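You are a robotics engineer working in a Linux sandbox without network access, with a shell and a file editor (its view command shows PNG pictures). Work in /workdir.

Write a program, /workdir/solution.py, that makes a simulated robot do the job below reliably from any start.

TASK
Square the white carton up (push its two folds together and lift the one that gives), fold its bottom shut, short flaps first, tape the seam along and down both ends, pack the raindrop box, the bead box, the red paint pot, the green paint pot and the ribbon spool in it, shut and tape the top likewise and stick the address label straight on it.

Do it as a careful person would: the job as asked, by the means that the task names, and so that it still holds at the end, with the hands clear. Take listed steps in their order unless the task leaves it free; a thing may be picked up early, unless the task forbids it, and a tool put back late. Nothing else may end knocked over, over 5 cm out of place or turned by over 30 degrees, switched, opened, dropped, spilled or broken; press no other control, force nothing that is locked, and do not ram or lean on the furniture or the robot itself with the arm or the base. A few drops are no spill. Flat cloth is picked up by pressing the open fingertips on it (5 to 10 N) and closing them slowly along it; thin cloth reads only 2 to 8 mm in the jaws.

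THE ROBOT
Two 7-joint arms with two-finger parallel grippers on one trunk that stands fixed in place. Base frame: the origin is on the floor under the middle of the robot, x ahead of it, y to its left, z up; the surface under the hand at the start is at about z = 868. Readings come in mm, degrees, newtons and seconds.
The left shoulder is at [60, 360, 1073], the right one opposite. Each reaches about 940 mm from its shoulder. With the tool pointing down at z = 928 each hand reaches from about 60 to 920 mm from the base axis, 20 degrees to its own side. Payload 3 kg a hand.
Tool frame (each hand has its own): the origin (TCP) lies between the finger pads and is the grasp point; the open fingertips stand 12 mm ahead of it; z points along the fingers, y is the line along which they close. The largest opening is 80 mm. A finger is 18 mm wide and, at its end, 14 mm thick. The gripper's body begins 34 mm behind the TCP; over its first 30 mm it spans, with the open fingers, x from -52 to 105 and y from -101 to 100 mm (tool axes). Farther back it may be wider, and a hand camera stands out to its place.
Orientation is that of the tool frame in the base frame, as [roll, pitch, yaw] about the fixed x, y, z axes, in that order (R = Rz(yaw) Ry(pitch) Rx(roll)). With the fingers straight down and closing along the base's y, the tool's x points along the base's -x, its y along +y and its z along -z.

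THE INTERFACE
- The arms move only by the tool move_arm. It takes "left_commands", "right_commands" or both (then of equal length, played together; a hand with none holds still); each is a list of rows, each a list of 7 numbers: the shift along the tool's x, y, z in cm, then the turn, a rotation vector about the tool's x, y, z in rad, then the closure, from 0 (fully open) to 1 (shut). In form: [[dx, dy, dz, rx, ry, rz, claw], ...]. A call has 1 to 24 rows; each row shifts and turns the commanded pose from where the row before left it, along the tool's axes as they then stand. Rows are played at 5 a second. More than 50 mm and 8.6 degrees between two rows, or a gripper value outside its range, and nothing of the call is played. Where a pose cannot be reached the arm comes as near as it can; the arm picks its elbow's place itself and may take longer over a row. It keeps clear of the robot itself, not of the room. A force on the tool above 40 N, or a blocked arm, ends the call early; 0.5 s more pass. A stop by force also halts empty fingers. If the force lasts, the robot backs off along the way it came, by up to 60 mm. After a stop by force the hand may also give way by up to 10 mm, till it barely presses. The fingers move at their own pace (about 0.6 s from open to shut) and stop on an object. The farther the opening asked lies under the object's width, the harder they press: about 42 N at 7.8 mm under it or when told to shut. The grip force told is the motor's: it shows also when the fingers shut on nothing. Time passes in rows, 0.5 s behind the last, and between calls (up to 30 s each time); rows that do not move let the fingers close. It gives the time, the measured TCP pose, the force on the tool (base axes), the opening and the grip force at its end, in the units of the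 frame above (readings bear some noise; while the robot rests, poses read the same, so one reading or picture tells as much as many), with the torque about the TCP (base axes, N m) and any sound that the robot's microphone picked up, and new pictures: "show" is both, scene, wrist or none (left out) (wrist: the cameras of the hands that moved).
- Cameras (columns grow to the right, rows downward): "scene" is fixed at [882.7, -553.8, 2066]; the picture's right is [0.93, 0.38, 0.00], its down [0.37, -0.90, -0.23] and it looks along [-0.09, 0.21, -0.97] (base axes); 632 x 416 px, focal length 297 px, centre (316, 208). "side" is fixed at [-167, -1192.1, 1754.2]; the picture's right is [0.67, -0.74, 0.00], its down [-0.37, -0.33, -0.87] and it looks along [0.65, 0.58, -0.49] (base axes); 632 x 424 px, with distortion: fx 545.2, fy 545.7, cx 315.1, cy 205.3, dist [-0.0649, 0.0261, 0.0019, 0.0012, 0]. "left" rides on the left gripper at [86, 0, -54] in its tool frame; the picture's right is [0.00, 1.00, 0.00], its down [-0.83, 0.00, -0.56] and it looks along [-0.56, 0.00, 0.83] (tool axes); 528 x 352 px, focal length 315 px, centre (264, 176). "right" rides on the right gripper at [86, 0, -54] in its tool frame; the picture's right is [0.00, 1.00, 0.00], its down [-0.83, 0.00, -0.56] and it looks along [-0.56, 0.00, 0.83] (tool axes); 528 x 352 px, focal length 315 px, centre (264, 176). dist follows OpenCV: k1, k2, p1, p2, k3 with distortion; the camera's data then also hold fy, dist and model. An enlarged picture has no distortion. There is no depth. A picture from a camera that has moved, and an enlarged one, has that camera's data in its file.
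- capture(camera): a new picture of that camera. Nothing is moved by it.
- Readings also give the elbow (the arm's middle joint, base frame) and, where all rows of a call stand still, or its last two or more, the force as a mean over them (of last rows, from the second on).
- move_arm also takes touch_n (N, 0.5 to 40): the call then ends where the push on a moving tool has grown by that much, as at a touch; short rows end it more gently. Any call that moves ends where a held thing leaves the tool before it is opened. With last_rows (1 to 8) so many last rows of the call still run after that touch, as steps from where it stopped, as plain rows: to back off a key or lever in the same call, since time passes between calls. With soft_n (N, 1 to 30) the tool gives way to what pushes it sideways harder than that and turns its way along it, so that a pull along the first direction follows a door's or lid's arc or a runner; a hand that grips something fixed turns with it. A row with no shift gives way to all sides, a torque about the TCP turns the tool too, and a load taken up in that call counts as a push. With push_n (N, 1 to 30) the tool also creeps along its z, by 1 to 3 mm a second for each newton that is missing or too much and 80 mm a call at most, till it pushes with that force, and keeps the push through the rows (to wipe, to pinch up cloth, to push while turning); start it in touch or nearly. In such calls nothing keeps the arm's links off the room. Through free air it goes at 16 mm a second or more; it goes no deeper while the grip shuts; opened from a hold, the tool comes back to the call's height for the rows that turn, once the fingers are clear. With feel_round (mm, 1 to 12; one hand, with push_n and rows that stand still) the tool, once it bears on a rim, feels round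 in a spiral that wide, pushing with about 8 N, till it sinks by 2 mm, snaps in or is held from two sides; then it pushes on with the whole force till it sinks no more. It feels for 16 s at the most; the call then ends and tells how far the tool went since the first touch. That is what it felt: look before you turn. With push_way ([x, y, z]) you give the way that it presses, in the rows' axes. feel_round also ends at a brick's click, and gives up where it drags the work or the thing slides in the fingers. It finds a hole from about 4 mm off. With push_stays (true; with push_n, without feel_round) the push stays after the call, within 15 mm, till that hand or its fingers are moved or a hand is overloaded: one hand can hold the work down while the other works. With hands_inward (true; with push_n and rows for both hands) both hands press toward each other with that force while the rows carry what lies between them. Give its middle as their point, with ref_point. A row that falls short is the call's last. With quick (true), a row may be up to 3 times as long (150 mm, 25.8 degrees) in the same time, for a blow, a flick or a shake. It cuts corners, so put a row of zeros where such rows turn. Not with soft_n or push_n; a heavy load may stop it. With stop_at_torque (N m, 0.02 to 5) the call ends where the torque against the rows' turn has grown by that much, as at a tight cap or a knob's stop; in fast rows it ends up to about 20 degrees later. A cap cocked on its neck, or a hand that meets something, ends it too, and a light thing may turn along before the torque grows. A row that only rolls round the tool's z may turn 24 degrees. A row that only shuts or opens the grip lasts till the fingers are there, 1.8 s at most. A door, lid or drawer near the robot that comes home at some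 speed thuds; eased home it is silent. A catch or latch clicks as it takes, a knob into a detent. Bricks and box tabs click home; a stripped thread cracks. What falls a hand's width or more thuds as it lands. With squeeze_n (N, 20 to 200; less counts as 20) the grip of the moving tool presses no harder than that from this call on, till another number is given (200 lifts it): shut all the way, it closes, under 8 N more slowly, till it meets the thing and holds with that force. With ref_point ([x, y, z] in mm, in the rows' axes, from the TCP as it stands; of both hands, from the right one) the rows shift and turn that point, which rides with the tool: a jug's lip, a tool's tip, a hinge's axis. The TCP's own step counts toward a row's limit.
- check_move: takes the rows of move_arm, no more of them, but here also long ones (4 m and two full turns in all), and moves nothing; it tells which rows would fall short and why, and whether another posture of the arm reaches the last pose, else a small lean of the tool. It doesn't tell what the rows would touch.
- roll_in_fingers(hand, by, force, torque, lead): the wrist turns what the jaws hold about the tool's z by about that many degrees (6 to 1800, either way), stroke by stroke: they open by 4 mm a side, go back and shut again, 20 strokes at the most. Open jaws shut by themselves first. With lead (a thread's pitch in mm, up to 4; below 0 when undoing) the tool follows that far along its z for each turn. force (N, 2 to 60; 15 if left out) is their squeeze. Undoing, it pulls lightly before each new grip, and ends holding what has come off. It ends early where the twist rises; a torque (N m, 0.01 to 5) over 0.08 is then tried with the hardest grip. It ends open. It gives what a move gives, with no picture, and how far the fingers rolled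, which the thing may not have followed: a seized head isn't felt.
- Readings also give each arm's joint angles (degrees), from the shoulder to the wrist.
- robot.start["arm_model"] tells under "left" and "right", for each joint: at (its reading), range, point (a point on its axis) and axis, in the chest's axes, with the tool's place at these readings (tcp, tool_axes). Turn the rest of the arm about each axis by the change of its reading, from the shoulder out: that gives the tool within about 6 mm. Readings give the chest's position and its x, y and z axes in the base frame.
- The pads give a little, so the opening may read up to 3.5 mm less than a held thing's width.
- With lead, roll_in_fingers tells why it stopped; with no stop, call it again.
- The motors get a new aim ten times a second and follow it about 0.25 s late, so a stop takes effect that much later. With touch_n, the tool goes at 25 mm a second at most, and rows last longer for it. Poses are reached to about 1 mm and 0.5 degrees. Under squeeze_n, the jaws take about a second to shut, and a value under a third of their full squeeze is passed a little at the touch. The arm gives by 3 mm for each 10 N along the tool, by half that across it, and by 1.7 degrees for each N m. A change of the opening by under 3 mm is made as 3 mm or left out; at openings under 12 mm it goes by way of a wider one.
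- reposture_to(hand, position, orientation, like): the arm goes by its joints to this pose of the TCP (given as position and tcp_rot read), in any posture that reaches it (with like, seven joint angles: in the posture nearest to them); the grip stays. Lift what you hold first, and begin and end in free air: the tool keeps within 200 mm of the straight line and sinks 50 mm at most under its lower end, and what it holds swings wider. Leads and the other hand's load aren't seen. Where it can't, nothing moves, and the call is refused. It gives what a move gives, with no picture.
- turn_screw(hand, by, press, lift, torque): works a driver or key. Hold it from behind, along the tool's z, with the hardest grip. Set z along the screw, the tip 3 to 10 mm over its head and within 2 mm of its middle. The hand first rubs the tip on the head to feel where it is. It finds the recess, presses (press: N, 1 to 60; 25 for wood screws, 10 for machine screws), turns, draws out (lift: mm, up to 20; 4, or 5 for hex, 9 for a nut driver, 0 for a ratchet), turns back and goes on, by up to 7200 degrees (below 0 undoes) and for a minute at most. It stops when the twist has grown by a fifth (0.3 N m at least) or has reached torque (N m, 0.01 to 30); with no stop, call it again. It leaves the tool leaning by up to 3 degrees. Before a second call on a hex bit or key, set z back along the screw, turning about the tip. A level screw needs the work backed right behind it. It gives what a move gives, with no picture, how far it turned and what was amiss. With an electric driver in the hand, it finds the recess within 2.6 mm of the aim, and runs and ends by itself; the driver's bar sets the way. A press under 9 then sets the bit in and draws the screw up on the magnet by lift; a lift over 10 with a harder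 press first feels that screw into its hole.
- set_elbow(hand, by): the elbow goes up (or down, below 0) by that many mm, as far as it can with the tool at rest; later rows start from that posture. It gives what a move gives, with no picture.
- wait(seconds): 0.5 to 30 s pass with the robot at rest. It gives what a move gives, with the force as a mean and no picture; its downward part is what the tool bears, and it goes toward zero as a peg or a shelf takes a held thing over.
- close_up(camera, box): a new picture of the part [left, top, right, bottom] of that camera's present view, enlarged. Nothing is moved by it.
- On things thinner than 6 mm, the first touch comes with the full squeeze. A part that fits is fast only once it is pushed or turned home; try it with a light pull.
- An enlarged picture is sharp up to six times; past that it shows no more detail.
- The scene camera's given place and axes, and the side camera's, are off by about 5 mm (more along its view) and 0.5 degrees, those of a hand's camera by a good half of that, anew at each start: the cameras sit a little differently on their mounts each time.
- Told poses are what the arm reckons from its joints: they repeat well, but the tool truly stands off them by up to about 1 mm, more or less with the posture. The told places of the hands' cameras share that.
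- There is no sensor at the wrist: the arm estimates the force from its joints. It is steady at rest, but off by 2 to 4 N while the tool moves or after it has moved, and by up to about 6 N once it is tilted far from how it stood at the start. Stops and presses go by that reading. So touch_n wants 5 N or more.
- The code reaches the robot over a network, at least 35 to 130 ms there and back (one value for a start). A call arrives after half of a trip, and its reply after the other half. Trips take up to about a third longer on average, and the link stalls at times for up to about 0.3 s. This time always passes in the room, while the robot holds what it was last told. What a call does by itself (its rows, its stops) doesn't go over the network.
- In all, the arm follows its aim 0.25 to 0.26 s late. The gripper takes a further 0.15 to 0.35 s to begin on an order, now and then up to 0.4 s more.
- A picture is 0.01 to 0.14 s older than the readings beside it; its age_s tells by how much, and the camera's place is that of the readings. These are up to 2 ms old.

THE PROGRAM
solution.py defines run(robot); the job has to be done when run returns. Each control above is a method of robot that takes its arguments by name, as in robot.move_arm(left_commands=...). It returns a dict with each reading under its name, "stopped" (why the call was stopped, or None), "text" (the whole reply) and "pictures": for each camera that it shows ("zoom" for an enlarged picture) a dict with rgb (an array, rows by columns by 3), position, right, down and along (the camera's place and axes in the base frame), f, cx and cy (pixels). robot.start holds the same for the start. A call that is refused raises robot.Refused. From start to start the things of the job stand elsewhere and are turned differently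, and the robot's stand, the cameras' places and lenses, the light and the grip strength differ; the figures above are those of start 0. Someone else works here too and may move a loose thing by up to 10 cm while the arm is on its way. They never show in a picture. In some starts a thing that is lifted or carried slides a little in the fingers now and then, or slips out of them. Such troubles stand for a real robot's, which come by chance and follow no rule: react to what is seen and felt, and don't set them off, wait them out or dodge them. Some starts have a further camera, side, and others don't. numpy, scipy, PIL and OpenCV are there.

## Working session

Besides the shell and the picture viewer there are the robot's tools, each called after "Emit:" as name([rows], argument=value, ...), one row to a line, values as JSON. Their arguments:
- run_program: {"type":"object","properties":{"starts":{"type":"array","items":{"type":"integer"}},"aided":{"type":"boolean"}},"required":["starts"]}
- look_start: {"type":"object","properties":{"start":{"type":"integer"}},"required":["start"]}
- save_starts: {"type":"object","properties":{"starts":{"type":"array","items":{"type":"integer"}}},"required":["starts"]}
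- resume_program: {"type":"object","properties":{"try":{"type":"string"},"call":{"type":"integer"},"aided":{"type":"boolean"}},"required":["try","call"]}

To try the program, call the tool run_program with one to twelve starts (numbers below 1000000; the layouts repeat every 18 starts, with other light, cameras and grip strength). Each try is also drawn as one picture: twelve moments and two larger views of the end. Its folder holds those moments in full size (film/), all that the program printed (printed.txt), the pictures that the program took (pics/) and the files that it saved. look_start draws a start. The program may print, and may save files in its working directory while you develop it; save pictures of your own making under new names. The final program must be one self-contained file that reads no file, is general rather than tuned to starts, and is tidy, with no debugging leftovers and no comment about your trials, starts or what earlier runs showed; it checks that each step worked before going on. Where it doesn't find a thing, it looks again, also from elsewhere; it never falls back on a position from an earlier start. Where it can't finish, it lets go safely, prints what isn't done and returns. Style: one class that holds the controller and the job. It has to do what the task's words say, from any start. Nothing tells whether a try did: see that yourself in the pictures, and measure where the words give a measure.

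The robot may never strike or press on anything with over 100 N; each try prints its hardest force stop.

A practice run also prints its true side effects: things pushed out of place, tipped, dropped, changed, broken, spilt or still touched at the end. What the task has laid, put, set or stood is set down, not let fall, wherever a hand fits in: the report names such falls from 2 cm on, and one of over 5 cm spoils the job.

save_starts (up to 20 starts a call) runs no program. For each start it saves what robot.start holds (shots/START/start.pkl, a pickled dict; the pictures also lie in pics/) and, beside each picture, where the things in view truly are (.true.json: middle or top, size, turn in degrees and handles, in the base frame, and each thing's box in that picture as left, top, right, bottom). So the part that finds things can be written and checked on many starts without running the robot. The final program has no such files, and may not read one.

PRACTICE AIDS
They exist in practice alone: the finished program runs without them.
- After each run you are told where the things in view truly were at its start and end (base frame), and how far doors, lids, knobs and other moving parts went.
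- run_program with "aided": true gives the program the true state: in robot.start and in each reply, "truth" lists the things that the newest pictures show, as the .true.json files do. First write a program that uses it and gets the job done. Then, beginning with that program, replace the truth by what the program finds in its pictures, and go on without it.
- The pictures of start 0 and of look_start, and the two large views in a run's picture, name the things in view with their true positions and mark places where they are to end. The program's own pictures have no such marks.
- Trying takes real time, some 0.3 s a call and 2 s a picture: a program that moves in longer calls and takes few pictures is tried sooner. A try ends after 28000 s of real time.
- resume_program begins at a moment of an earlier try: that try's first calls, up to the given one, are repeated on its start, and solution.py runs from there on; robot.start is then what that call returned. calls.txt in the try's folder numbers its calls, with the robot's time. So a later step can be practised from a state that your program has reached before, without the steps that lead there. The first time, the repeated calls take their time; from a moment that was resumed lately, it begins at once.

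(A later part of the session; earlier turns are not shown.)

```bash
cd /workdir/dev; cat job.py
```

```text
    # ---------------------------------------------------------------- planning

    def feeder_outline(self):
        return outline(*self.label, -60, 82, -61, 61)

    def thing_outline(self, name):
        width, length = self.size[name][:2]
        return outline(*self.things[name], -length / 2, length / 2, -width / 2, width / 2)

    def choose_places(self):
        """Where the carton is squared up, taped and packed, clear of the rest and in reach."""
        feeder = self.feeder_outline()
        roll = self.gun[0] + turn(Z, self.gun[1]) @ GUN_ROLL
        behind_gun = outline(vec(self.edge + 385, roll[1]), 0, 0, 200, -300, 150)

        def station(x, y):
            """Turned so that the right arm is neither folded up at one end nor stretched at the other."""
            return vec(x, y, BENCH), 10 + (580 - x) / 10 + (y + 190) / 25

        def room(place):
            middle, yaw = place
            body = outline(middle, yaw, *BODY)
            return min(body[:, 0].min() - self.edge + 10,
                       gap(body, feeder) - 20,
                       gap(outline(middle, yaw, 0, 200, -35, 35), feeder) - 10,
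                       gap(outline(middle, yaw, 100, 260, -280, 0), behind_gun),
                       body[:, 1].min() - roll[1] - 260,
                       spare("left", middle + turn(Z, yaw) @ vec(40, LONG_HINGE, 300)) - 10,
                       middle[0] - 520, 652 - middle[0], 25) - abs(middle[1] + 200) / 50

        self.station = max((station(x, y) for x in range(510, 670, 4) for y in range(-290, -60, 5)), key=room)
        y = self.station[0][1]

        def rightmost(x, z, least):
            """The farthest place to the right, from `least` on, that the left hand has in reach."""
            return next(y for y in np.arange(least, 300, 5) if spare("left", vec(x, y, BENCH + z)) > 15)

        x = max(self.edge + 112, 505)       # close to the robot, a full quarter turn would bring the arms together
        self.packing = vec(x, rightmost(x + 43, 245, y), BENCH), min(90 + (x - 600) / 8, 90)
        x = self.edge + 100
        self.squaring = vec(x, rightmost(x, 190, roll[1] + 142 - FLAT[2] + 135) - 135, BENCH), 0

    # ------------------------------------------------------------ small things

    def hand_room(self, p, yaw, opening, obstacles):
        """Room round a hand that points down with its TCP at p; obstacles: (outline, top)."""
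        reach = opening / 2
        parts = [((-9, 9, reach, reach + 15), -TIP), ((-9, 9, -reach - 15, -reach), -TIP),
                 ((-11, 11, -reach - 26, reach + 26), 14), ((-20, 20, -101, 101), 34),
                 ((20, 52, -17, 17), 43), ((-110, -20, -13, 13), 48), ((-56, 56, -56, 56), 105)]
        return min([gap(outline(p, yaw, *box), shape) for box, height in parts
                    for shape, top in obstacles if top + 3 > p[2] + height], default=99)

    def obstacles(self, but=None):
        found = [(outline(*self.label, *box), BENCH + LABEL_HEIGHT + 2) for box in (FEEDER, LABEL)]
        found.append((outline(vec(self.edge, self.left_end - 6), 0, 0, 500, 0, 400), BENCH + 250))
        found += [(self.thing_outline(name), BENCH + self.size[name][2])
                  for name in self.things if name != but]
        if self.carton is not None:
            found.append((outline(*self.carton, *BODY), BENCH + 200))
        return found

    def grasp(self, name, by, packing):
        """TCP, yaw and the thing's width between the jaws, with the hand turned `by` on it."""
        width, length, height, is_round = self.size[name]
        middle, lie = self.things[name]
        under, _, off_centre = PACKED[name][1:] if packing else (LOWEST, 0, 0)
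        p = middle - turn(Z, lie + by) @ X * (off_centre if self.size[name] == THINGS[name] else 0)
        p[2] = BENCH + max(height - 9, 24, LOWEST - under)      # any lower, a pad would jam in the spool
        return p, lie + by, width if is_round or by % 180 == 0 else length

    def choose_grasp(self, name, hands, packing):
        """The roomiest grasp: its room, the hand and its turn on the thing."""
        width, length, _, is_round = self.size[name]
        obstacles = self.obstacles(but=name)

        def rated(hand, by):
            p, yaw, span = self.grasp(name, by, packing)
            room = self.hand_room(p, yaw, span + 16, obstacles)
            return min(room, 14) + self.comfort(hand, p, yaw) - (0 if span == width else 5), room, hand, by

        turns = range(PACKED[name][2] if packing else 0, 360, 10 if is_round else 180 if packing or length > 70 else 90)
        return max(rated(hand, by) for hand in hands for by in turns)[1:]

    def comfort(self, hand, p, yaw):
        """Falls as a hand that points down nears the end of its reach or of its wrist's range."""
        return (min(spare(hand, p + 110 * Z) - 10, 0) / 2 + min(self.unwound(hand, p, yaw)[1] - 40, 0) / 3
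                - abs(wrap(yaw)) / 200 - norm(p - SHOULDER[hand]) / 200)

    def drag(self, hand, start, yaw, end, end_yaw, opening):
        """Slides a thing along the bench under the fingertips, which bear on its top at `start`."""
        lean = leaning(hand, start + 80 * Z, yaw)
        p = start - TIP * down(yaw) @ lean @ Z
        self.travel(hand, start, yaw, opening)
        self.move(mm=25, **{hand: [(p + 68 * Z, down(yaw) @ lean)]})
        if self.descend(hand, p + 8 * Z) and self.feel(hand, -Z, 8, 18, step=1):
            self.move(mm=10, deg=2, **{hand: [(self.aim[hand][0] + (end - start) * (1, 1, 0), down(end_yaw) @ lean)]})
        self.rise(hand, start[2] + 110)

    def drag_clear(self, name, hands, packing):
        """Slides a thing to where the hand has room and reach to grip it."""
        (middle, lie), obstacles = self.things[name], self.obstacles(but=name)

        def worth(step):
            gaps = []
            for part in (0.5, 1):
                self.things[name] = middle + part * step, lie
                gaps += [gap(self.thing_outline(name), shape) for shape, _ in obstacles]
            return (min(self.choose_grasp(name, hands, packing)[0], 14) + 2 * min(*gaps, 10) - norm(step) / 50
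                    + 10 * min(middle[0] + step[0] - self.edge - 45, 0)
                    + min(max(spare(hand, middle + step + 110 * Z) for hand in hands) - 10, 0) / 2)

        def ease(hand, yaw):
            return (min(self.hand_room(p + 4 * Z, yaw, 8, obstacles) for p in (top, top + step)) / 4
                    + min(spare(hand, top + 80 * Z, down(yaw) @ leaning(hand, top + 80 * Z, yaw) @ Z), 0)
                    + self.comfort(hand, top, yaw))

        step = max((turn(Z, way) @ X * far for way in range(0, 360, 30) for far in (30, 55, 80)), key=worth)
        self.things[name] = middle + step, lie
        top = middle + self.size[name][2] * Z
        _, hand, yaw = max((ease(hand, yaw), hand, yaw) for hand in hands for yaw in range(0, 360, 15))
        self.drag(hand, top, yaw, top + step, yaw, 8)

    def in_the_way(self, name, hands):
        """A neighbour that can be picked up and without which there is room to grip the thing for packing."""
        for other in [each for each in self.things if each != name]:
            place = self.things.pop(other)
            room = self.choose_grasp(name, hands, True)[0]
            self.things[other] = place
            if min(room, self.choose_grasp(other, hands, False)[0]) > 4:
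                return other
        return None

    def make_room(self, name, hand, hands, packing):
        """For a thing that the hand does not fit round: moves the carton, a neighbour or the thing itself."""
        place = self.carton
        if place is not None and gap(self.thing_outline(name), outline(*place, *BODY)) < 40:
            self.place_carton((place[0] - 55 * Y, place[1]), OPEN)
            self.set_aside(name, hands)
            self.place_carton(place, OPEN)
        elif neighbour := packing and self.in_the_way(name, hands):
            self.set_aside(neighbour, hands)
        else:
            self.drag_clear(name, (hand,), packing)

    def take(self, name, hands, packing=False):
        """Picks a thing up; tells the hand, the grasp and the thing's width in it."""
        for tries in range(10):
            room, hand, by = self.choose_grasp(name, hands, packing)
            self.park(*(other for other in HANDS if other != hand))
            p, yaw, span = self.grasp(name, by, packing)
            self.travel(hand, p, yaw, span + 16)
            close = self.hand_room(p + 80 * Z, yaw, span + 16, self.obstacles(but=name)) > 3
            self.move(**{hand: [(p + 80 * Z if close else None,)] * 3})
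            (middle, lie), size = self.things[name], self.size[name]
            found = self.see_thing(name, [self.view(hand)], around(middle, 120))
            if not found:
                self.find_thing(name, hand)
                continue
            self.things[name] = found[0], 0 if self.size[name][3] else lie + wrap(found[1] - lie, 180)
            if norm(found[0] - middle) > 15 or abs(self.things[name][1] - lie) > 15 or self.size[name] != size:
                continue
            if spare(hand, p + 60 * Z) < 0:
                self.drag_clear(name, hands, packing)
                continue
            if room < 3:
                self.make_room(name, hand, hands, packing)
                continue
            p, yaw, _ = self.grasp(name, by, packing)
            self.move(**{hand: [(p + 60 * Z, down(yaw))]})
            if self.descend(hand, p):
                self.jaws(hand, SHUT_ON_THING)
                self.rise(hand, p[2] + 15)
                if self.holds(hand, span) or name in self.fallen and self.carries(hand):
                    return hand, p, yaw, span
                self.move(mm=12, options={"touch_n": 6}, **{hand: [(p,)]})
                self.jaws(hand, span + 16)
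            if tries > 2:
                self.fallen.add(name)
        raise Stuck(f"could not pick up the {name}")

    def set_down(self, hand, p, above=14):
        """Lowers what the hand holds to p, or till it bears, and lets go."""
        if self.descend(hand, p + above * Z):
            self.feel(hand, -Z, 3, above + 1, step=2.5)
        self.jaws(hand, min(self.width(hand) + 12, 80))

    def zones(self):
        """The parts of the bench that the work on the carton takes up from now on."""
        zones = [outline(*self.station, -175, 230, -200, 175), outline(*self.packing, -140, 175, -160, 125)]
        if self.carton is None:
            zones += [outline(*self.flat, -160, 160, -330, 130), outline(*self.squaring, -170, 170, -340, 165),
                      outline(vec(self.edge + 120, self.station[0][1]), 0, -170, 170, -170, 170)]
        return zones

    def free_spot(self, name, hand, span):
        """Where, and with which yaw, a hand can leave a thing for the left one to pick up again."""
        obstacles, zones = self.obstacles(but=name), self.zones()
        length = sum(self.size[name][:2]) - span

        def worth(place):
            p, yaw = vec(place[0], place[1], BENCH + 20), place[2]
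            shape = outline(p, yaw, -length / 2, length / 2, -span / 2, span / 2)
            apart = min(gap(shape, other) for other, _ in obstacles)
            room = self.hand_room(p, yaw, span + 16, obstacles)
            lack = min(apart - 8, room - 5, self.unwound(hand, p, yaw)[1] - 15,
                       *(spare(each, p + 110 * Z) - 10 for each in (hand, "left")), 0)
            return (100 * lack + 10 * min(*(gap(shape, zone) - 10 for zone in zones), 0)
                    + min(apart, 42) + min(room, 14) + self.comfort(hand, p, yaw) - place[1] / 50)

        x, y, yaw = max(itertools.product(np.arange(45, 300, 15) + self.edge, np.arange(-60, self.left_end - 50, 15),
                                          (0, 90, 180, -90)), key=worth)
        return vec(x, y, BENCH), yaw

    def set_aside(self, name, hands):
        hand, p, _, span = self.take(name, hands)
        spot, yaw = self.free_spot(name, hand, span)
        self.travel(hand, spot, yaw)
        if self.carries(hand):
            self.set_down(hand, vec(spot[0], spot[1], p[2]))
        if self.aim[hand][0][2] > p[2] + 20:
            self.fallen.add(name)
        self.things[name] = vec(*self.aim[hand][0][:2], BENCH), yaw + (0 if span == self.size[name][0] else 90)

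    def clear_bench(self):
        """Moves the things that lie where the carton is to be worked on, or out of reach."""
        for name in sorted(self.things, key=lambda n: -self.things[n][0][1]):
            for _ in range(3):
                self.find_thing(name, "left" if self.things[name][0][1] > -150 else "right")
                if (min(gap(self.thing_outline(name), zone) for zone in self.zones()) > 0
                        and spare("left", self.things[name][0] + 135 * Z) > 5):
                    break
                self.set_aside(name, HANDS)
        self.park(*HANDS)

    # ------------------------------------------------------------- squaring up

    def slide_flat(self):
        """Slides the flat carton under the fingertips to where both hands reach its folds."""
        goal = self.squaring[0]
        for _ in range(5):
            self.find_flat()
            middle, yaw = self.flat
            if norm((middle - goal)[:2]) < 12 and abs(yaw) < 2.5:
                return
            spot = vec(0, -100, 16)
            self.drag("right", middle + turn(Z, yaw) @ spot, yaw, goal + spot, 0, 80)
            self.flat = goal, 0
        raise Stuck("could not slide the flat carton into place")

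    def square_up(self):
        """Pushes the folds together, lifts the right one, and takes the tube between the hands."""
        middle, yaw = self.flat
        M = turn(Z, yaw)

        def at(y, z, R=None, opening=None):
            return vec(middle[0], middle[1], BENCH) + M @ vec(0, y, z), None if R is None else M @ R, opening

        straddle = turn(X, 10) @ down()
        self.must(left=self.swing("left", at(FLAT[3] + 20, 130)[0], yaw - 90, 40))
        self.must(right=self.swing("right", at(FLAT[2] + 26, 130)[0], yaw, 80) + [(None,)] * 2)
        if not self.stayed(self.flat, self.flat_shape, "white", *HANDS):
            raise Stuck("the flat carton has moved")
        self.must(mm=20, left=[at(FLAT[3] + 20, 70)], right=[at(FLAT[2] + 26, 70, straddle)])
        if not (self.descend("left", at(FLAT[3] + 20, 15.5)[0]) and self.descend("right", at(FLAT[2] + 26, 23.2)[0])):
            raise Stuck("something is in the way at the flat carton's folds")
        if not self.squeeze(M @ Y, 24, 32):
            raise Stuck("the flat carton's folds were not felt")
        touch = {hand: (M.T @ (self.pose(hand)[0] - middle))[1] for hand in HANDS}
        give = {hand: (M.T @ (self.aim[hand][0] - middle))[1] - touch[hand] for hand in HANDS}

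        def lift(*angles):
            """From 64 degrees on the wall bears on the left hand's housing, which goes along."""
            ways = {"left": [], "right": []}
            for angle in angles:
< truncated lines 276-391 >
...8 for hand in HANDS):
            raise Stuck("a long flap is not in the jaws")

    def place_carton(self, place, flaps):
        """Carries the open carton there by its long flaps, squares it, and bends them as asked."""
        for slack in (1, 1, 1, 1.5, 2, 2):
            self.find_carton()
            middle, yaw = self.carton
            if (norm(middle - place[0]) < 12 * slack and abs(yaw - place[1]) < 5 * slack and abs(self.skew) < 5
                    and self.flaps == flaps):
                return
            if not self.attempt(self.grip_flaps):
                self.withdraw()
                continue
            if not self.attempt(lambda: self.carry_by_flaps(place, flaps)):
                self.carton = vec(*self.pinch_middle()[0][:2], BENCH), self.heading("right")
                self.move(mm=4, options={"touch_n": 8}, **{hand: [(self.aim[hand][0] - 12 * Z,)] for hand in HANDS})
            self.must(**{hand: [(None, None, 44)] * 4 for hand in HANDS})
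            for hand in HANDS[::-1]:
                self.shift(**{hand: -75 * self.aim[hand][1][:, 2]})
                self.park(hand)
        raise Stuck("could not set the carton square in its place")

    def carry_by_flaps(self, place, flaps):
        (middle, yaw), splay = self.carton, -self.flaps[0]
        ways = {hand: [self.flap_grip(hand, splay, self.skew, 12)] for hand in HANDS}
        for k in np.linspace(0, 1, 10)[1:]:
            self.carton = middle + (place[0] - middle) * k ** 2, yaw + (place[1] - yaw) * k
            for hand in HANDS:
                ways[hand].append(self.flap_grip(hand, splay, self.skew * (1 - k), 12))
        self.must(mm=15, deg=4, **ways)
        if self.top == TOP_UPTURNED and self.flaps == OPEN:
            self.train_creases()
        self.must(mm=4, **{hand: [self.flap_grip(hand, splay, lift=-1)] for hand in HANDS})
        if self.flaps != flaps:
            self.must(deg=7, **{hand: [self.flap_grip(hand, angle, lift=-1) for angle in (13, 26, 40, 28, 17)]
                                for hand in HANDS})
            self.flaps = flaps

    def train_creases(self):
        """Folds the tube nearly flat the other way, after which it springs back to square."""
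        poses = [(splay, 0) for splay in (9, 18, 26)] + [(26, skew) for skew in range(16, 81, 16)]
        self.must(mm=15, deg=5, **{hand: [self.flap_grip(hand, *pose, 12) for pose in poses + poses[-2::-1] + [(0, 0)]]
                                   for hand in HANDS})

    # ----------------------------------------------------------------- folding

    def on_long_flap(self, hand, angle, x, radius=72, off=0, tilt=None):
        """Way point for shut fingers on the outside of that hand's long flap."""
        side = SIDE[hand]
        s, c = sincos(angle)
        R = turn(X, -side * (90 - (np.clip(angle, 10, 55) if tilt is None else tilt))) @ down()
        return self.at(x, side * (LONG_HINGE - radius * s + (4 + off) * c),
                       radius * c + (4 + off) * s, R, 0, back=TIP)

    def fold_short_flaps(self):
        """Bears on each short flap's edge, so that the carton stays, and leads it in; holds both."""
        R = turn(X, 20) @ down(-90)
        self.must(right=self.swing("right", self.at(-90, -90, 145), self.carton[1] - 90, 0))
        for end in (-1, 1)[len(OPEN) - len(self.flaps):]:
            def on_edge(angle, lift):
                """The hand leans back to reach the far flap while that is upright."""
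                s, c = sincos(angle)
                lean = turn(Y, min(angle - 45, 0) / 4 if end > 0 else 0)
                return self.at(end * (SHORT_HINGE + 4 - (FLAP + 2) * s), 0, FLAP * c + lift, lean @ R, 0, back=TIP)

            for first in (0, 14, 28):
                self.must(mm=25, right=[on_edge(first, 20), on_edge(first, 5)])
                free = self.force("right")[2]
                gone = self.feel("right", -Z, 5, 11, step=1)
                if gone:
                    break
            lift = 5 - (gone or 5)
            for angle in range(first + 5, 21, 5):
                self.must(right=[on_edge(angle, lift)])
                lift += float(np.clip((self.force("right")[2] - free - 6) / 4, -1, 1))
            self.press(right=[on_edge(angle, lift) for angle in (30, 45, 60, 75, 90, 103)])
            self.must(mm=20, right=[on_edge(angle, lift) for angle, lift in ((80, 0), (60, 0), (45, 5), (45, 50))])
            self.flaps = self.flaps[:-1]
        self.flaps = AJAR
        self.must(right=[self.at(0, 0, 115, R, 80, back=TIP)] * 3 + [self.at(0, 0, 80, R, back=TIP)])
        self.must(mm=8, right=[self.at(0, 0, 40, R, back=TIP), self.at(0, 0, 10, R, 56, back=TIP),
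                               self.at(0, 2, 0, turn(X, 28) @ down(-90), back=TIP)])

    def fold_long_flaps(self):
        """Folds the left long flap over the short ones while they are held, then the right."""
        def flap(hand, angles, **how):
            return [self.on_long_flap(hand, angle, -64 if hand == "left" else 20, **how) for angle in angles]

        start = flap("left", [-20], off=50)[0]
        self.must(left=[(start[0] + 130 * Z, start[1], 0), start] + flap("left", [-20], off=10))
        self.press(left=flap("left", (0, 15, 30, 45, 60)))
        if self.aim["right"][0][2] < self.at(0, 0, 60)[2]:
            R = turn(X, 28) @ down(-90)
            self.must(mm=15, right=[self.at(0, -30, 70, R), self.at(0, -50, 160, R, 0)])
        self.press(left=flap("left", (75, 90)))
        start = flap("right", [-20], off=50)[0]
        self.must(right=[self.at(0, -200, 170, turn(X, 28) @ down()), (start[0] + 60 * Z, start[1])]
                  + flap("right", [-20], off=10))
        self.press(right=flap("right", (0, 20, 40, 60, 75, 90), radius=60))
        self.robot.wait(seconds=12)     # creases take time to set; then both flaps spring back alike
        self.must(mm=10, left=flap("left", (75, 60)) + flap("left", [40], off=80),
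                  right=flap("right", (75, 60), radius=60) + flap("right", [40], off=80))

    def press(self, **ways):
        """Goes through way points one by one, as far as the other arm allows, and gives up where a flap resists."""
        (hand, way), = ways.items()
        before = self.force(hand)
        for point in way:
            self.move(mm=8, **{hand: [point]})
            if self.reply["stopped"] or norm(self.force(hand) - before) > 22:
                raise Stuck("a flap is jammed")

    def fold_shut(self):
        self.place_carton(self.station, SPLAYED)
        steps = self.fold_short_flaps, self.fold_long_flaps
        for _ in range(3):
            if not self.attempt(*steps):
                self.withdraw()
            left, right = self.find_carton()[:2]
            if min(left, right) > 30:
                return
            if left > 30:
                steps = (self.fold_long_flaps,)
        raise Stuck("could not fold the flaps in")

    # ------------------------------------------------------------------ taping

    def hold_flaps(self):
        """The left hand presses both long flaps flat at the seam's near end, leaning off the other arm's way."""
        R = turn(Z, -28) @ turn(Y, -30) @ down()
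        self.must(left=[(vec(640, 80, 1210),)])     # with the arm stretched first, its elbow stays outside
        self.must(left=[self.at(-80, 0, 130, R, 80, back=TIP)] * 3)
        self.true_up("left")
        self.press(left=[self.at(-80, 0, z, R, opening, back=TIP)
                         for z, opening in ((57, 80), (38, 62), (18, 51), (5, 49))])
        if not self.feel("left", -Z, 12, 18, step=1):
            raise Stuck("the flaps were not felt")

    def take_gun(self):
        """Grips the handle with one finger slid up against the roll, which keeps the gun from twisting."""
        for _ in range(4):
            self.find_gun()
            self.reposture("right", *self.aim["right"], ELBOW_OUT)
            middle, yaw = self.gun
            nose = turn(Z, yaw) @ X
            p = middle + turn(Z, yaw) @ GUN_GRIP - 10 * nose
            self.must(right=self.swing("right", p + 110 * Z, yaw, 52) + [(p + 60 * Z, turn(Z, yaw) @ GUN_HAND)] * 3)
            if (self.stayed(self.gun, self.gun_shape, "red", "right")
                    and self.move(mm=15, options={"touch_n": 10}, right=[(p,)])):
                self.jaws("right", GUN_HANDLE + 7)
                self.shift(mm=3, right=15 * nose)
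                self.jaws("right", 0)
                if self.holds("right", GUN_HANDLE):
                    return
                self.jaws("right", 52)
            self.shift(right=120 * Z)
        raise Stuck("could not pick up the tape gun")

    def gun_tipping(self, place):
        """Way from lying to nearly upright with the nose on the bench; level, it would sag in the jaws."""
        middle, yaw = place
        start, end = middle + turn(Z, yaw) @ GUN_GRIP, vec(self.edge + 20, self.station[0][1] - 300, 0)
        way = []
        for k in np.linspace(0, 1, 9):
            G = turn(Z, yaw + (-5 - yaw) * k) @ turn(Y, 45 * k) @ turn(X, 60 * k)
            p = start + (end - start) * k
            p[2] = BENCH + (G @ (GUN_GRIP - GUN_TOE))[2]
            way.append((p, G @ GUN_HAND))
        return way

    def roller_at(self, x, z, slope, y=0):
        """Way point that puts the gun's roller there; at slope 90 its nose points down.

        Beside the carton the gun is turned to the right, or its handle would meet the forearm."""
        s, c = sincos(slope)
        nose, roll = vec(c, 0, -s), vec(s, 0, c)
        G = turn(Z, (self.carton[1] + 5) * y / 270) @ np.column_stack([nose, roll, np.cross(nose, roll)])
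        return self.at(*(vec(x, y, z) + G @ (GUN_GRIP - GUN_ROLLER)), G @ GUN_HAND, 0)

    def meet_end(self, end, first, last, slope):
        """Feels for an end wall; tells the way along it. The gun gives in the jaws, so that takes a growing lead."""
        lead = float(np.interp(self.reply["right_grip_force"], (22, 42), (15, 10))) * (1 if end > 0 else 0.7)
        self.must(mm=10, right=[self.roller_at(end * (ON_END + 9), first, slope)])
        gone = self.feel("right", turn(Z, self.carton[1]) @ X * -end, 5, 18) or 18
        return [self.roller_at(end * (ON_END + 9 - gone - k * lead), first + k * (last - first), slope)
                for k in (0.55, 1)]

    def start_tape(self):
        """Rolls up the far end, anew till the tape is heard to take on the lower half."""
        for _ in range(4):
            halfway, top = self.meet_end(1, -TAPE_END, 0, 91)
            self.heard = ""
            self.must(mm=8, right=[halfway])
            if "rip" in self.heard:
                self.must(mm=8, right=[top])
                return
            self.must(mm=10, right=[self.roller_at(ON_END + 9, -TAPE_END / 2, 91)])
        raise Stuck("the tape does not stick")

    def roll_on_top(self, stops, z, free):
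        """Rolls along the seam with an even force; tells the roller's last height."""
        for x in stops:
            self.must(mm=10, right=[self.roller_at(x, z, 84)])
            z += 0.2 * float(np.clip(self.force("right")[2] - free[2] - ROLLING, -6, 6))
        return z

    def roll_tape(self):
        """Up the far end, along the seam, down the near end, and off."""
        far, near = ON_END, -ON_END
        beside = [self.roller_at(-20, -20, 45, y=-270), self.roller_at(70, 30, 65, y=-150)]
        behind = [self.roller_at(far + 10, 26, 72), self.roller_at(far + 10, 0, 78),
                  self.roller_at(far + 10, -TAPE_END, 84)]
        self.must(mm=25, deg=5, right=self.gun_tipping(self.gun))
        self.way_back = beside[::-1]
        self.must(mm=25, deg=5, right=beside + behind[:1])
        self.way_back = (beside + behind[:2])[::-1]
        self.must(mm=20, right=behind[1:] + [self.roller_at(far + 9, -TAPE_END, 90)])
        free = self.force("right")
        self.start_tape()
        self.heard = ""
        self.must(mm=8, right=[self.roller_at(far, 2, 90), self.roller_at(far - 3, 20, 84),
                               self.roller_at(HALF_LONG - 11, 20, 84)])
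        self.way_back = [self.roller_at(40, 45, 80)] + beside[::-1]
        gone = self.feel("right", -Z, ROLLING - 2, 16, step=1)
        if gone is None:
            raise Stuck("the tape gun did not meet the carton's top")
        z = self.roll_on_top((HALF_LONG - 16, 85, 55, 20, -20), 20 - gone, free)
        self.shift(left=15 * Z, right=2 * Z)       # pressed at rest, the gun would creep round in the jaws
        self.must(left=[self.at(-90, 100, 50, turn(Y, -30) @ down(), 0),
                        self.on_long_flap("left", 90, 0, 30, off=20, tilt=45),
                        self.on_long_flap("left", 90, 0, 30, off=4, tilt=45)])
        self.feel("left", -Z, 18, 14)
        z = self.roll_on_top((-24, -55, -85, -HALF_LONG + 10), z, free)
        self.must(mm=10, right=[self.roller_at(-HALF_LONG, z + 6, 84)])
        shoulder, lean = self.joints("right")[:2]
        if abs(lean) < 8:       # the upper arm is upright: its housing can be turned off the handle's way
            self.swivel("right", shoulder + 8)
        self.must(mm=10, deg=6, right=[self.roller_at(near + 3, z + 6, 40), self.roller_at(near - 8, 8, 30),
                                       self.roller_at(near - 9, -4, 27)])
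        whole = "snap" not in self.heard
        off = self.roller_at(near - 105, -TAPE_END + 15, 78)
        self.way_back = [off, self.roller_at(-200, -20, 70, y=-150), self.roller_at(-90, -20, 45, y=-270)]
        self.must(mm=8, right=self.meet_end(-1, -16, -TAPE_END, 27)[1:])
        self.must(mm=6, deg=4, right=[self.roller_at(near - 4, -TAPE_END, 30), self.roller_at(near - 5, -TAPE_END, 50)])
        self.must(mm=20, right=[off])
        if not whole:
            raise Stuck("the tape parted")

    def put_gun_back(self, home):
        """Tells whether it was in the jaws all the way."""
        for point in self.way_back + self.gun_tipping(home)[::-1]:
            if self.holds("right", GUN_HANDLE):
                self.move(mm=25, deg=5, right=[point])
        held, self.way_back = self.holds("right", GUN_HANDLE), []
        self.move(right=[(None, None, 52)] * 4 + [(self.aim["right"][0] + 120 * Z,)])
        return held

    def tape(self):
        """Tapes the seam and puts the gun back; if the gun slips out, it is picked up where it fell."""
        home = None
        for _ in range(4):
            self.find_gun()
            done = self.attempt(self.hold_flaps)
            if done:
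                self.take_gun()
                home = home or self.gun
                done = self.attempt(self.roll_tape)
                done = self.put_gun_back(home) and done
            self.move(left=[(self.aim["left"][0] + 80 * Z,)])
            self.flaps = ()
            self.find_carton()
            if done and self.tape_shows():
                return
            self.flaps = AJAR
            self.find_carton()
        raise Stuck("could not tape the seam")
```

```bash
cd /workdir/dev; sed -n 274,395p job.py
```

```text
            ways = {"left": [], "right": []}
            for angle in angles:
                s, c = sincos(angle)
                share = np.interp(angle, (10, 20, 50, 70), (1, 0.6, 0.3, 0.1))
                lean = np.interp(angle, (10, 55), (0, 10))
                along = 76 * (vec(*sincos(max(angle, 64))) - sincos(64))
                ways["left"].append(at(touch["left"] + share * give["left"] + lean * 0.3 - along[1],
                                       15.5 + lean * 0.4 + along[0], turn(X, -lean) @ down(-90)))
                ways["right"].append(at(touch["right"] + share * give["right"] + 200 * (1 - c),
                                        16 + 200 * s - min(angle / 20, 2)))
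            self.must(mm=8, **ways)

        lift(5, 10)
        lift(20, 30, 40, 50)
        lift(60, 70)
        lift(80, 86)
        if self.feel("right", -Z, 6, 14, step=1) is None:
            raise Stuck("the carton did not come up")
        wall = touch["right"] - 37 + 190
        far = wall + 2 * HALF_LONG
        self.must(mm=10, left=[at(far + 65, 40)])
        self.must(left=[at(far + 110, 190, down(-90)), at(far + 125, 190, down(), 62),
                        at(far + 50, PINCH, frame(-Y, -X))])
        self.must(mm=8, left=[at(far + TIP + 1, PINCH)])

        def swung(tilt, opening, z):
            """The right hand turns level while its outer finger keeps the wall up."""
            R = turn(X, tilt) @ down()
            corner = R @ vec(0, -opening / 2, TIP)
            return at(wall - 1 - corner[1] - max(tilt - 90, 0) / 4, z - corner[2], R, opening)

        self.must(mm=8, deg=5, right=[swung(*pose) for pose in (
            (25, 70, 191), (45, 45, 190), (70, 28, 190), (97, 28, 190), (97, 14, 188), (97, 0, 186),
            (97, 0, 186), (90, 0, 186), (90, 20, 167), (90, 40, 147), (90, 62, PINCH - 31), (90, 62, PINCH - 31))])
        if not self.squeeze(M @ Y, 7, 14):
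            raise Stuck("the squared carton was not felt between the hands")

    def squeeze(self, across, newtons, limit):
        """Brings the hands together till they press with that force."""
        def push():
            return (self.force("left") - self.force("right")) @ across / 2

        before, gone = push(), 0
        while gone < limit:
            missing = newtons - (push() - before)
            if missing <= 0:
                return True
            step = float(np.clip(missing * 0.16, 0.5, 2))
            self.shift(left=-across * step, right=across * step)
            gone += step
        return False

    def carry(self, middle, yaw, roll, tilt=0, mm=25):
        """Moves what is pinched between the hands; at roll 0 their cameras are on top."""
        half = self.pinch_half
        ways = {}
        for hand in HANDS:
            R = turn(Z, yaw) @ turn(Y, roll) @ frame(-SIDE[hand] * Y, Z) @ turn(Y, -tilt)
            tip = middle + turn(Z, yaw) @ Y * SIDE[hand] * (half + 9 * abs(sincos(tilt)[0]))
            ways[hand] = [(tip - TIP * R[:, 2], R)]
        self.must(mm=mm, deg=6, **ways)

    def pinch_middle(self):
        tips = [self.aim[hand][0] + TIP * self.aim[hand][1][:, 2] for hand in HANDS]
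        return (tips[0] + tips[1]) / 2, norm(tips[0] - tips[1]) / 2

    def lower_pinched(self, across):
        """Sets what is pinched down on the bench and draws the hands back."""
        before = self.force("left")[2] + self.force("right")[2]
        for _ in range(14):
            self.shift(left=-1.5 * Z, right=-1.5 * Z)
            if self.force("left")[2] + self.force("right")[2] - before > 5:
                break
        self.pinch_half = None
        self.shift(mm=3, left=9 * across, right=-9 * across)
        self.shift(left=50 * across + 30 * Z, right=-50 * across + 30 * Z)

    def stand_up(self):
        """Stands the tube on its top flaps, and bends it past square once so that it stays."""
        middle, self.pinch_half = self.pinch_middle()
        goal = vec(self.edge + 120, self.station[0][1], BENCH)
        held = goal + vec(PINCH - HALF_WIDE, 0, 146 + 9)
        self.carry(vec(middle[0], middle[1], held[2] + 110), self.flat[1], -90)
        self.carry(held + 110 * Z, 0, 0)
        self.carry(held, 0, 0)
        bends = [sincos(angle) for angle in (10, 20, 30, 40, 30, 20, 10, 0)]
        self.must(mm=15, **{hand: [(self.aim[hand][0] + SHORT_HINGE * vec((side - 1) * s, side * (c - 1), 0),)
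                                   for s, c in bends] for hand, side in SIDE.items()})
        self.lower_pinched(Y)
        self.carton, self.top = (goal, 90), TOP_UPTURNED

    def erect(self):
        for _ in range(3):
            self.clear_bench()
            self.slide_flat()
            if self.attempt(self.square_up):
                self.stand_up()
                return
            self.withdraw()
        raise Stuck("could not square the carton up")

    def flap_grip(self, hand, splay=0, skew=0, lift=0, back=0):
        """Way point for jaws round that hand's long flap, bent outward by `splay`."""
        side = SIDE[hand]
        (s, c), (ahead, aside) = sincos(splay), sincos(skew)
        return self.at(side * (55 - LONG_HINGE * ahead), side * (LONG_HINGE * aside + FLAP_GRIP * s),
                       FLAP_GRIP * c + lift, turn(X, -side * splay) @ down(-90 - 90 * side), back=back)

    def grip_flaps(self):
        """Takes both long flaps. The palms bear on their edges first, so that the carton stays."""
        splay, skew = -self.flaps[0], self.skew
        for hand in HANDS:
            above = self.flap_grip(hand, splay, skew, back=68)
            self.must(**{hand: self.swing(hand, above[0], self.carton[1] - 90 - 90 * SIDE[hand], 44) + [above]})
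            self.must(mm=15, **{hand: [self.flap_grip(hand, splay, skew, back=4)]})
        if all(self.feel(hand, self.aim[hand][1][:, 2], 3, 10) for hand in HANDS):
            self.must(**{hand: [(None, None, 0)] * 5 for hand in HANDS})
        if not all(1.5 < self.width(hand) < 8 for hand in HANDS):
            raise Stuck("a long flap is not in the jaws")

    def place_carton(self, place, flaps):
        """Carries the open carton there by its long flaps, squares it, and bends them as asked."""
```

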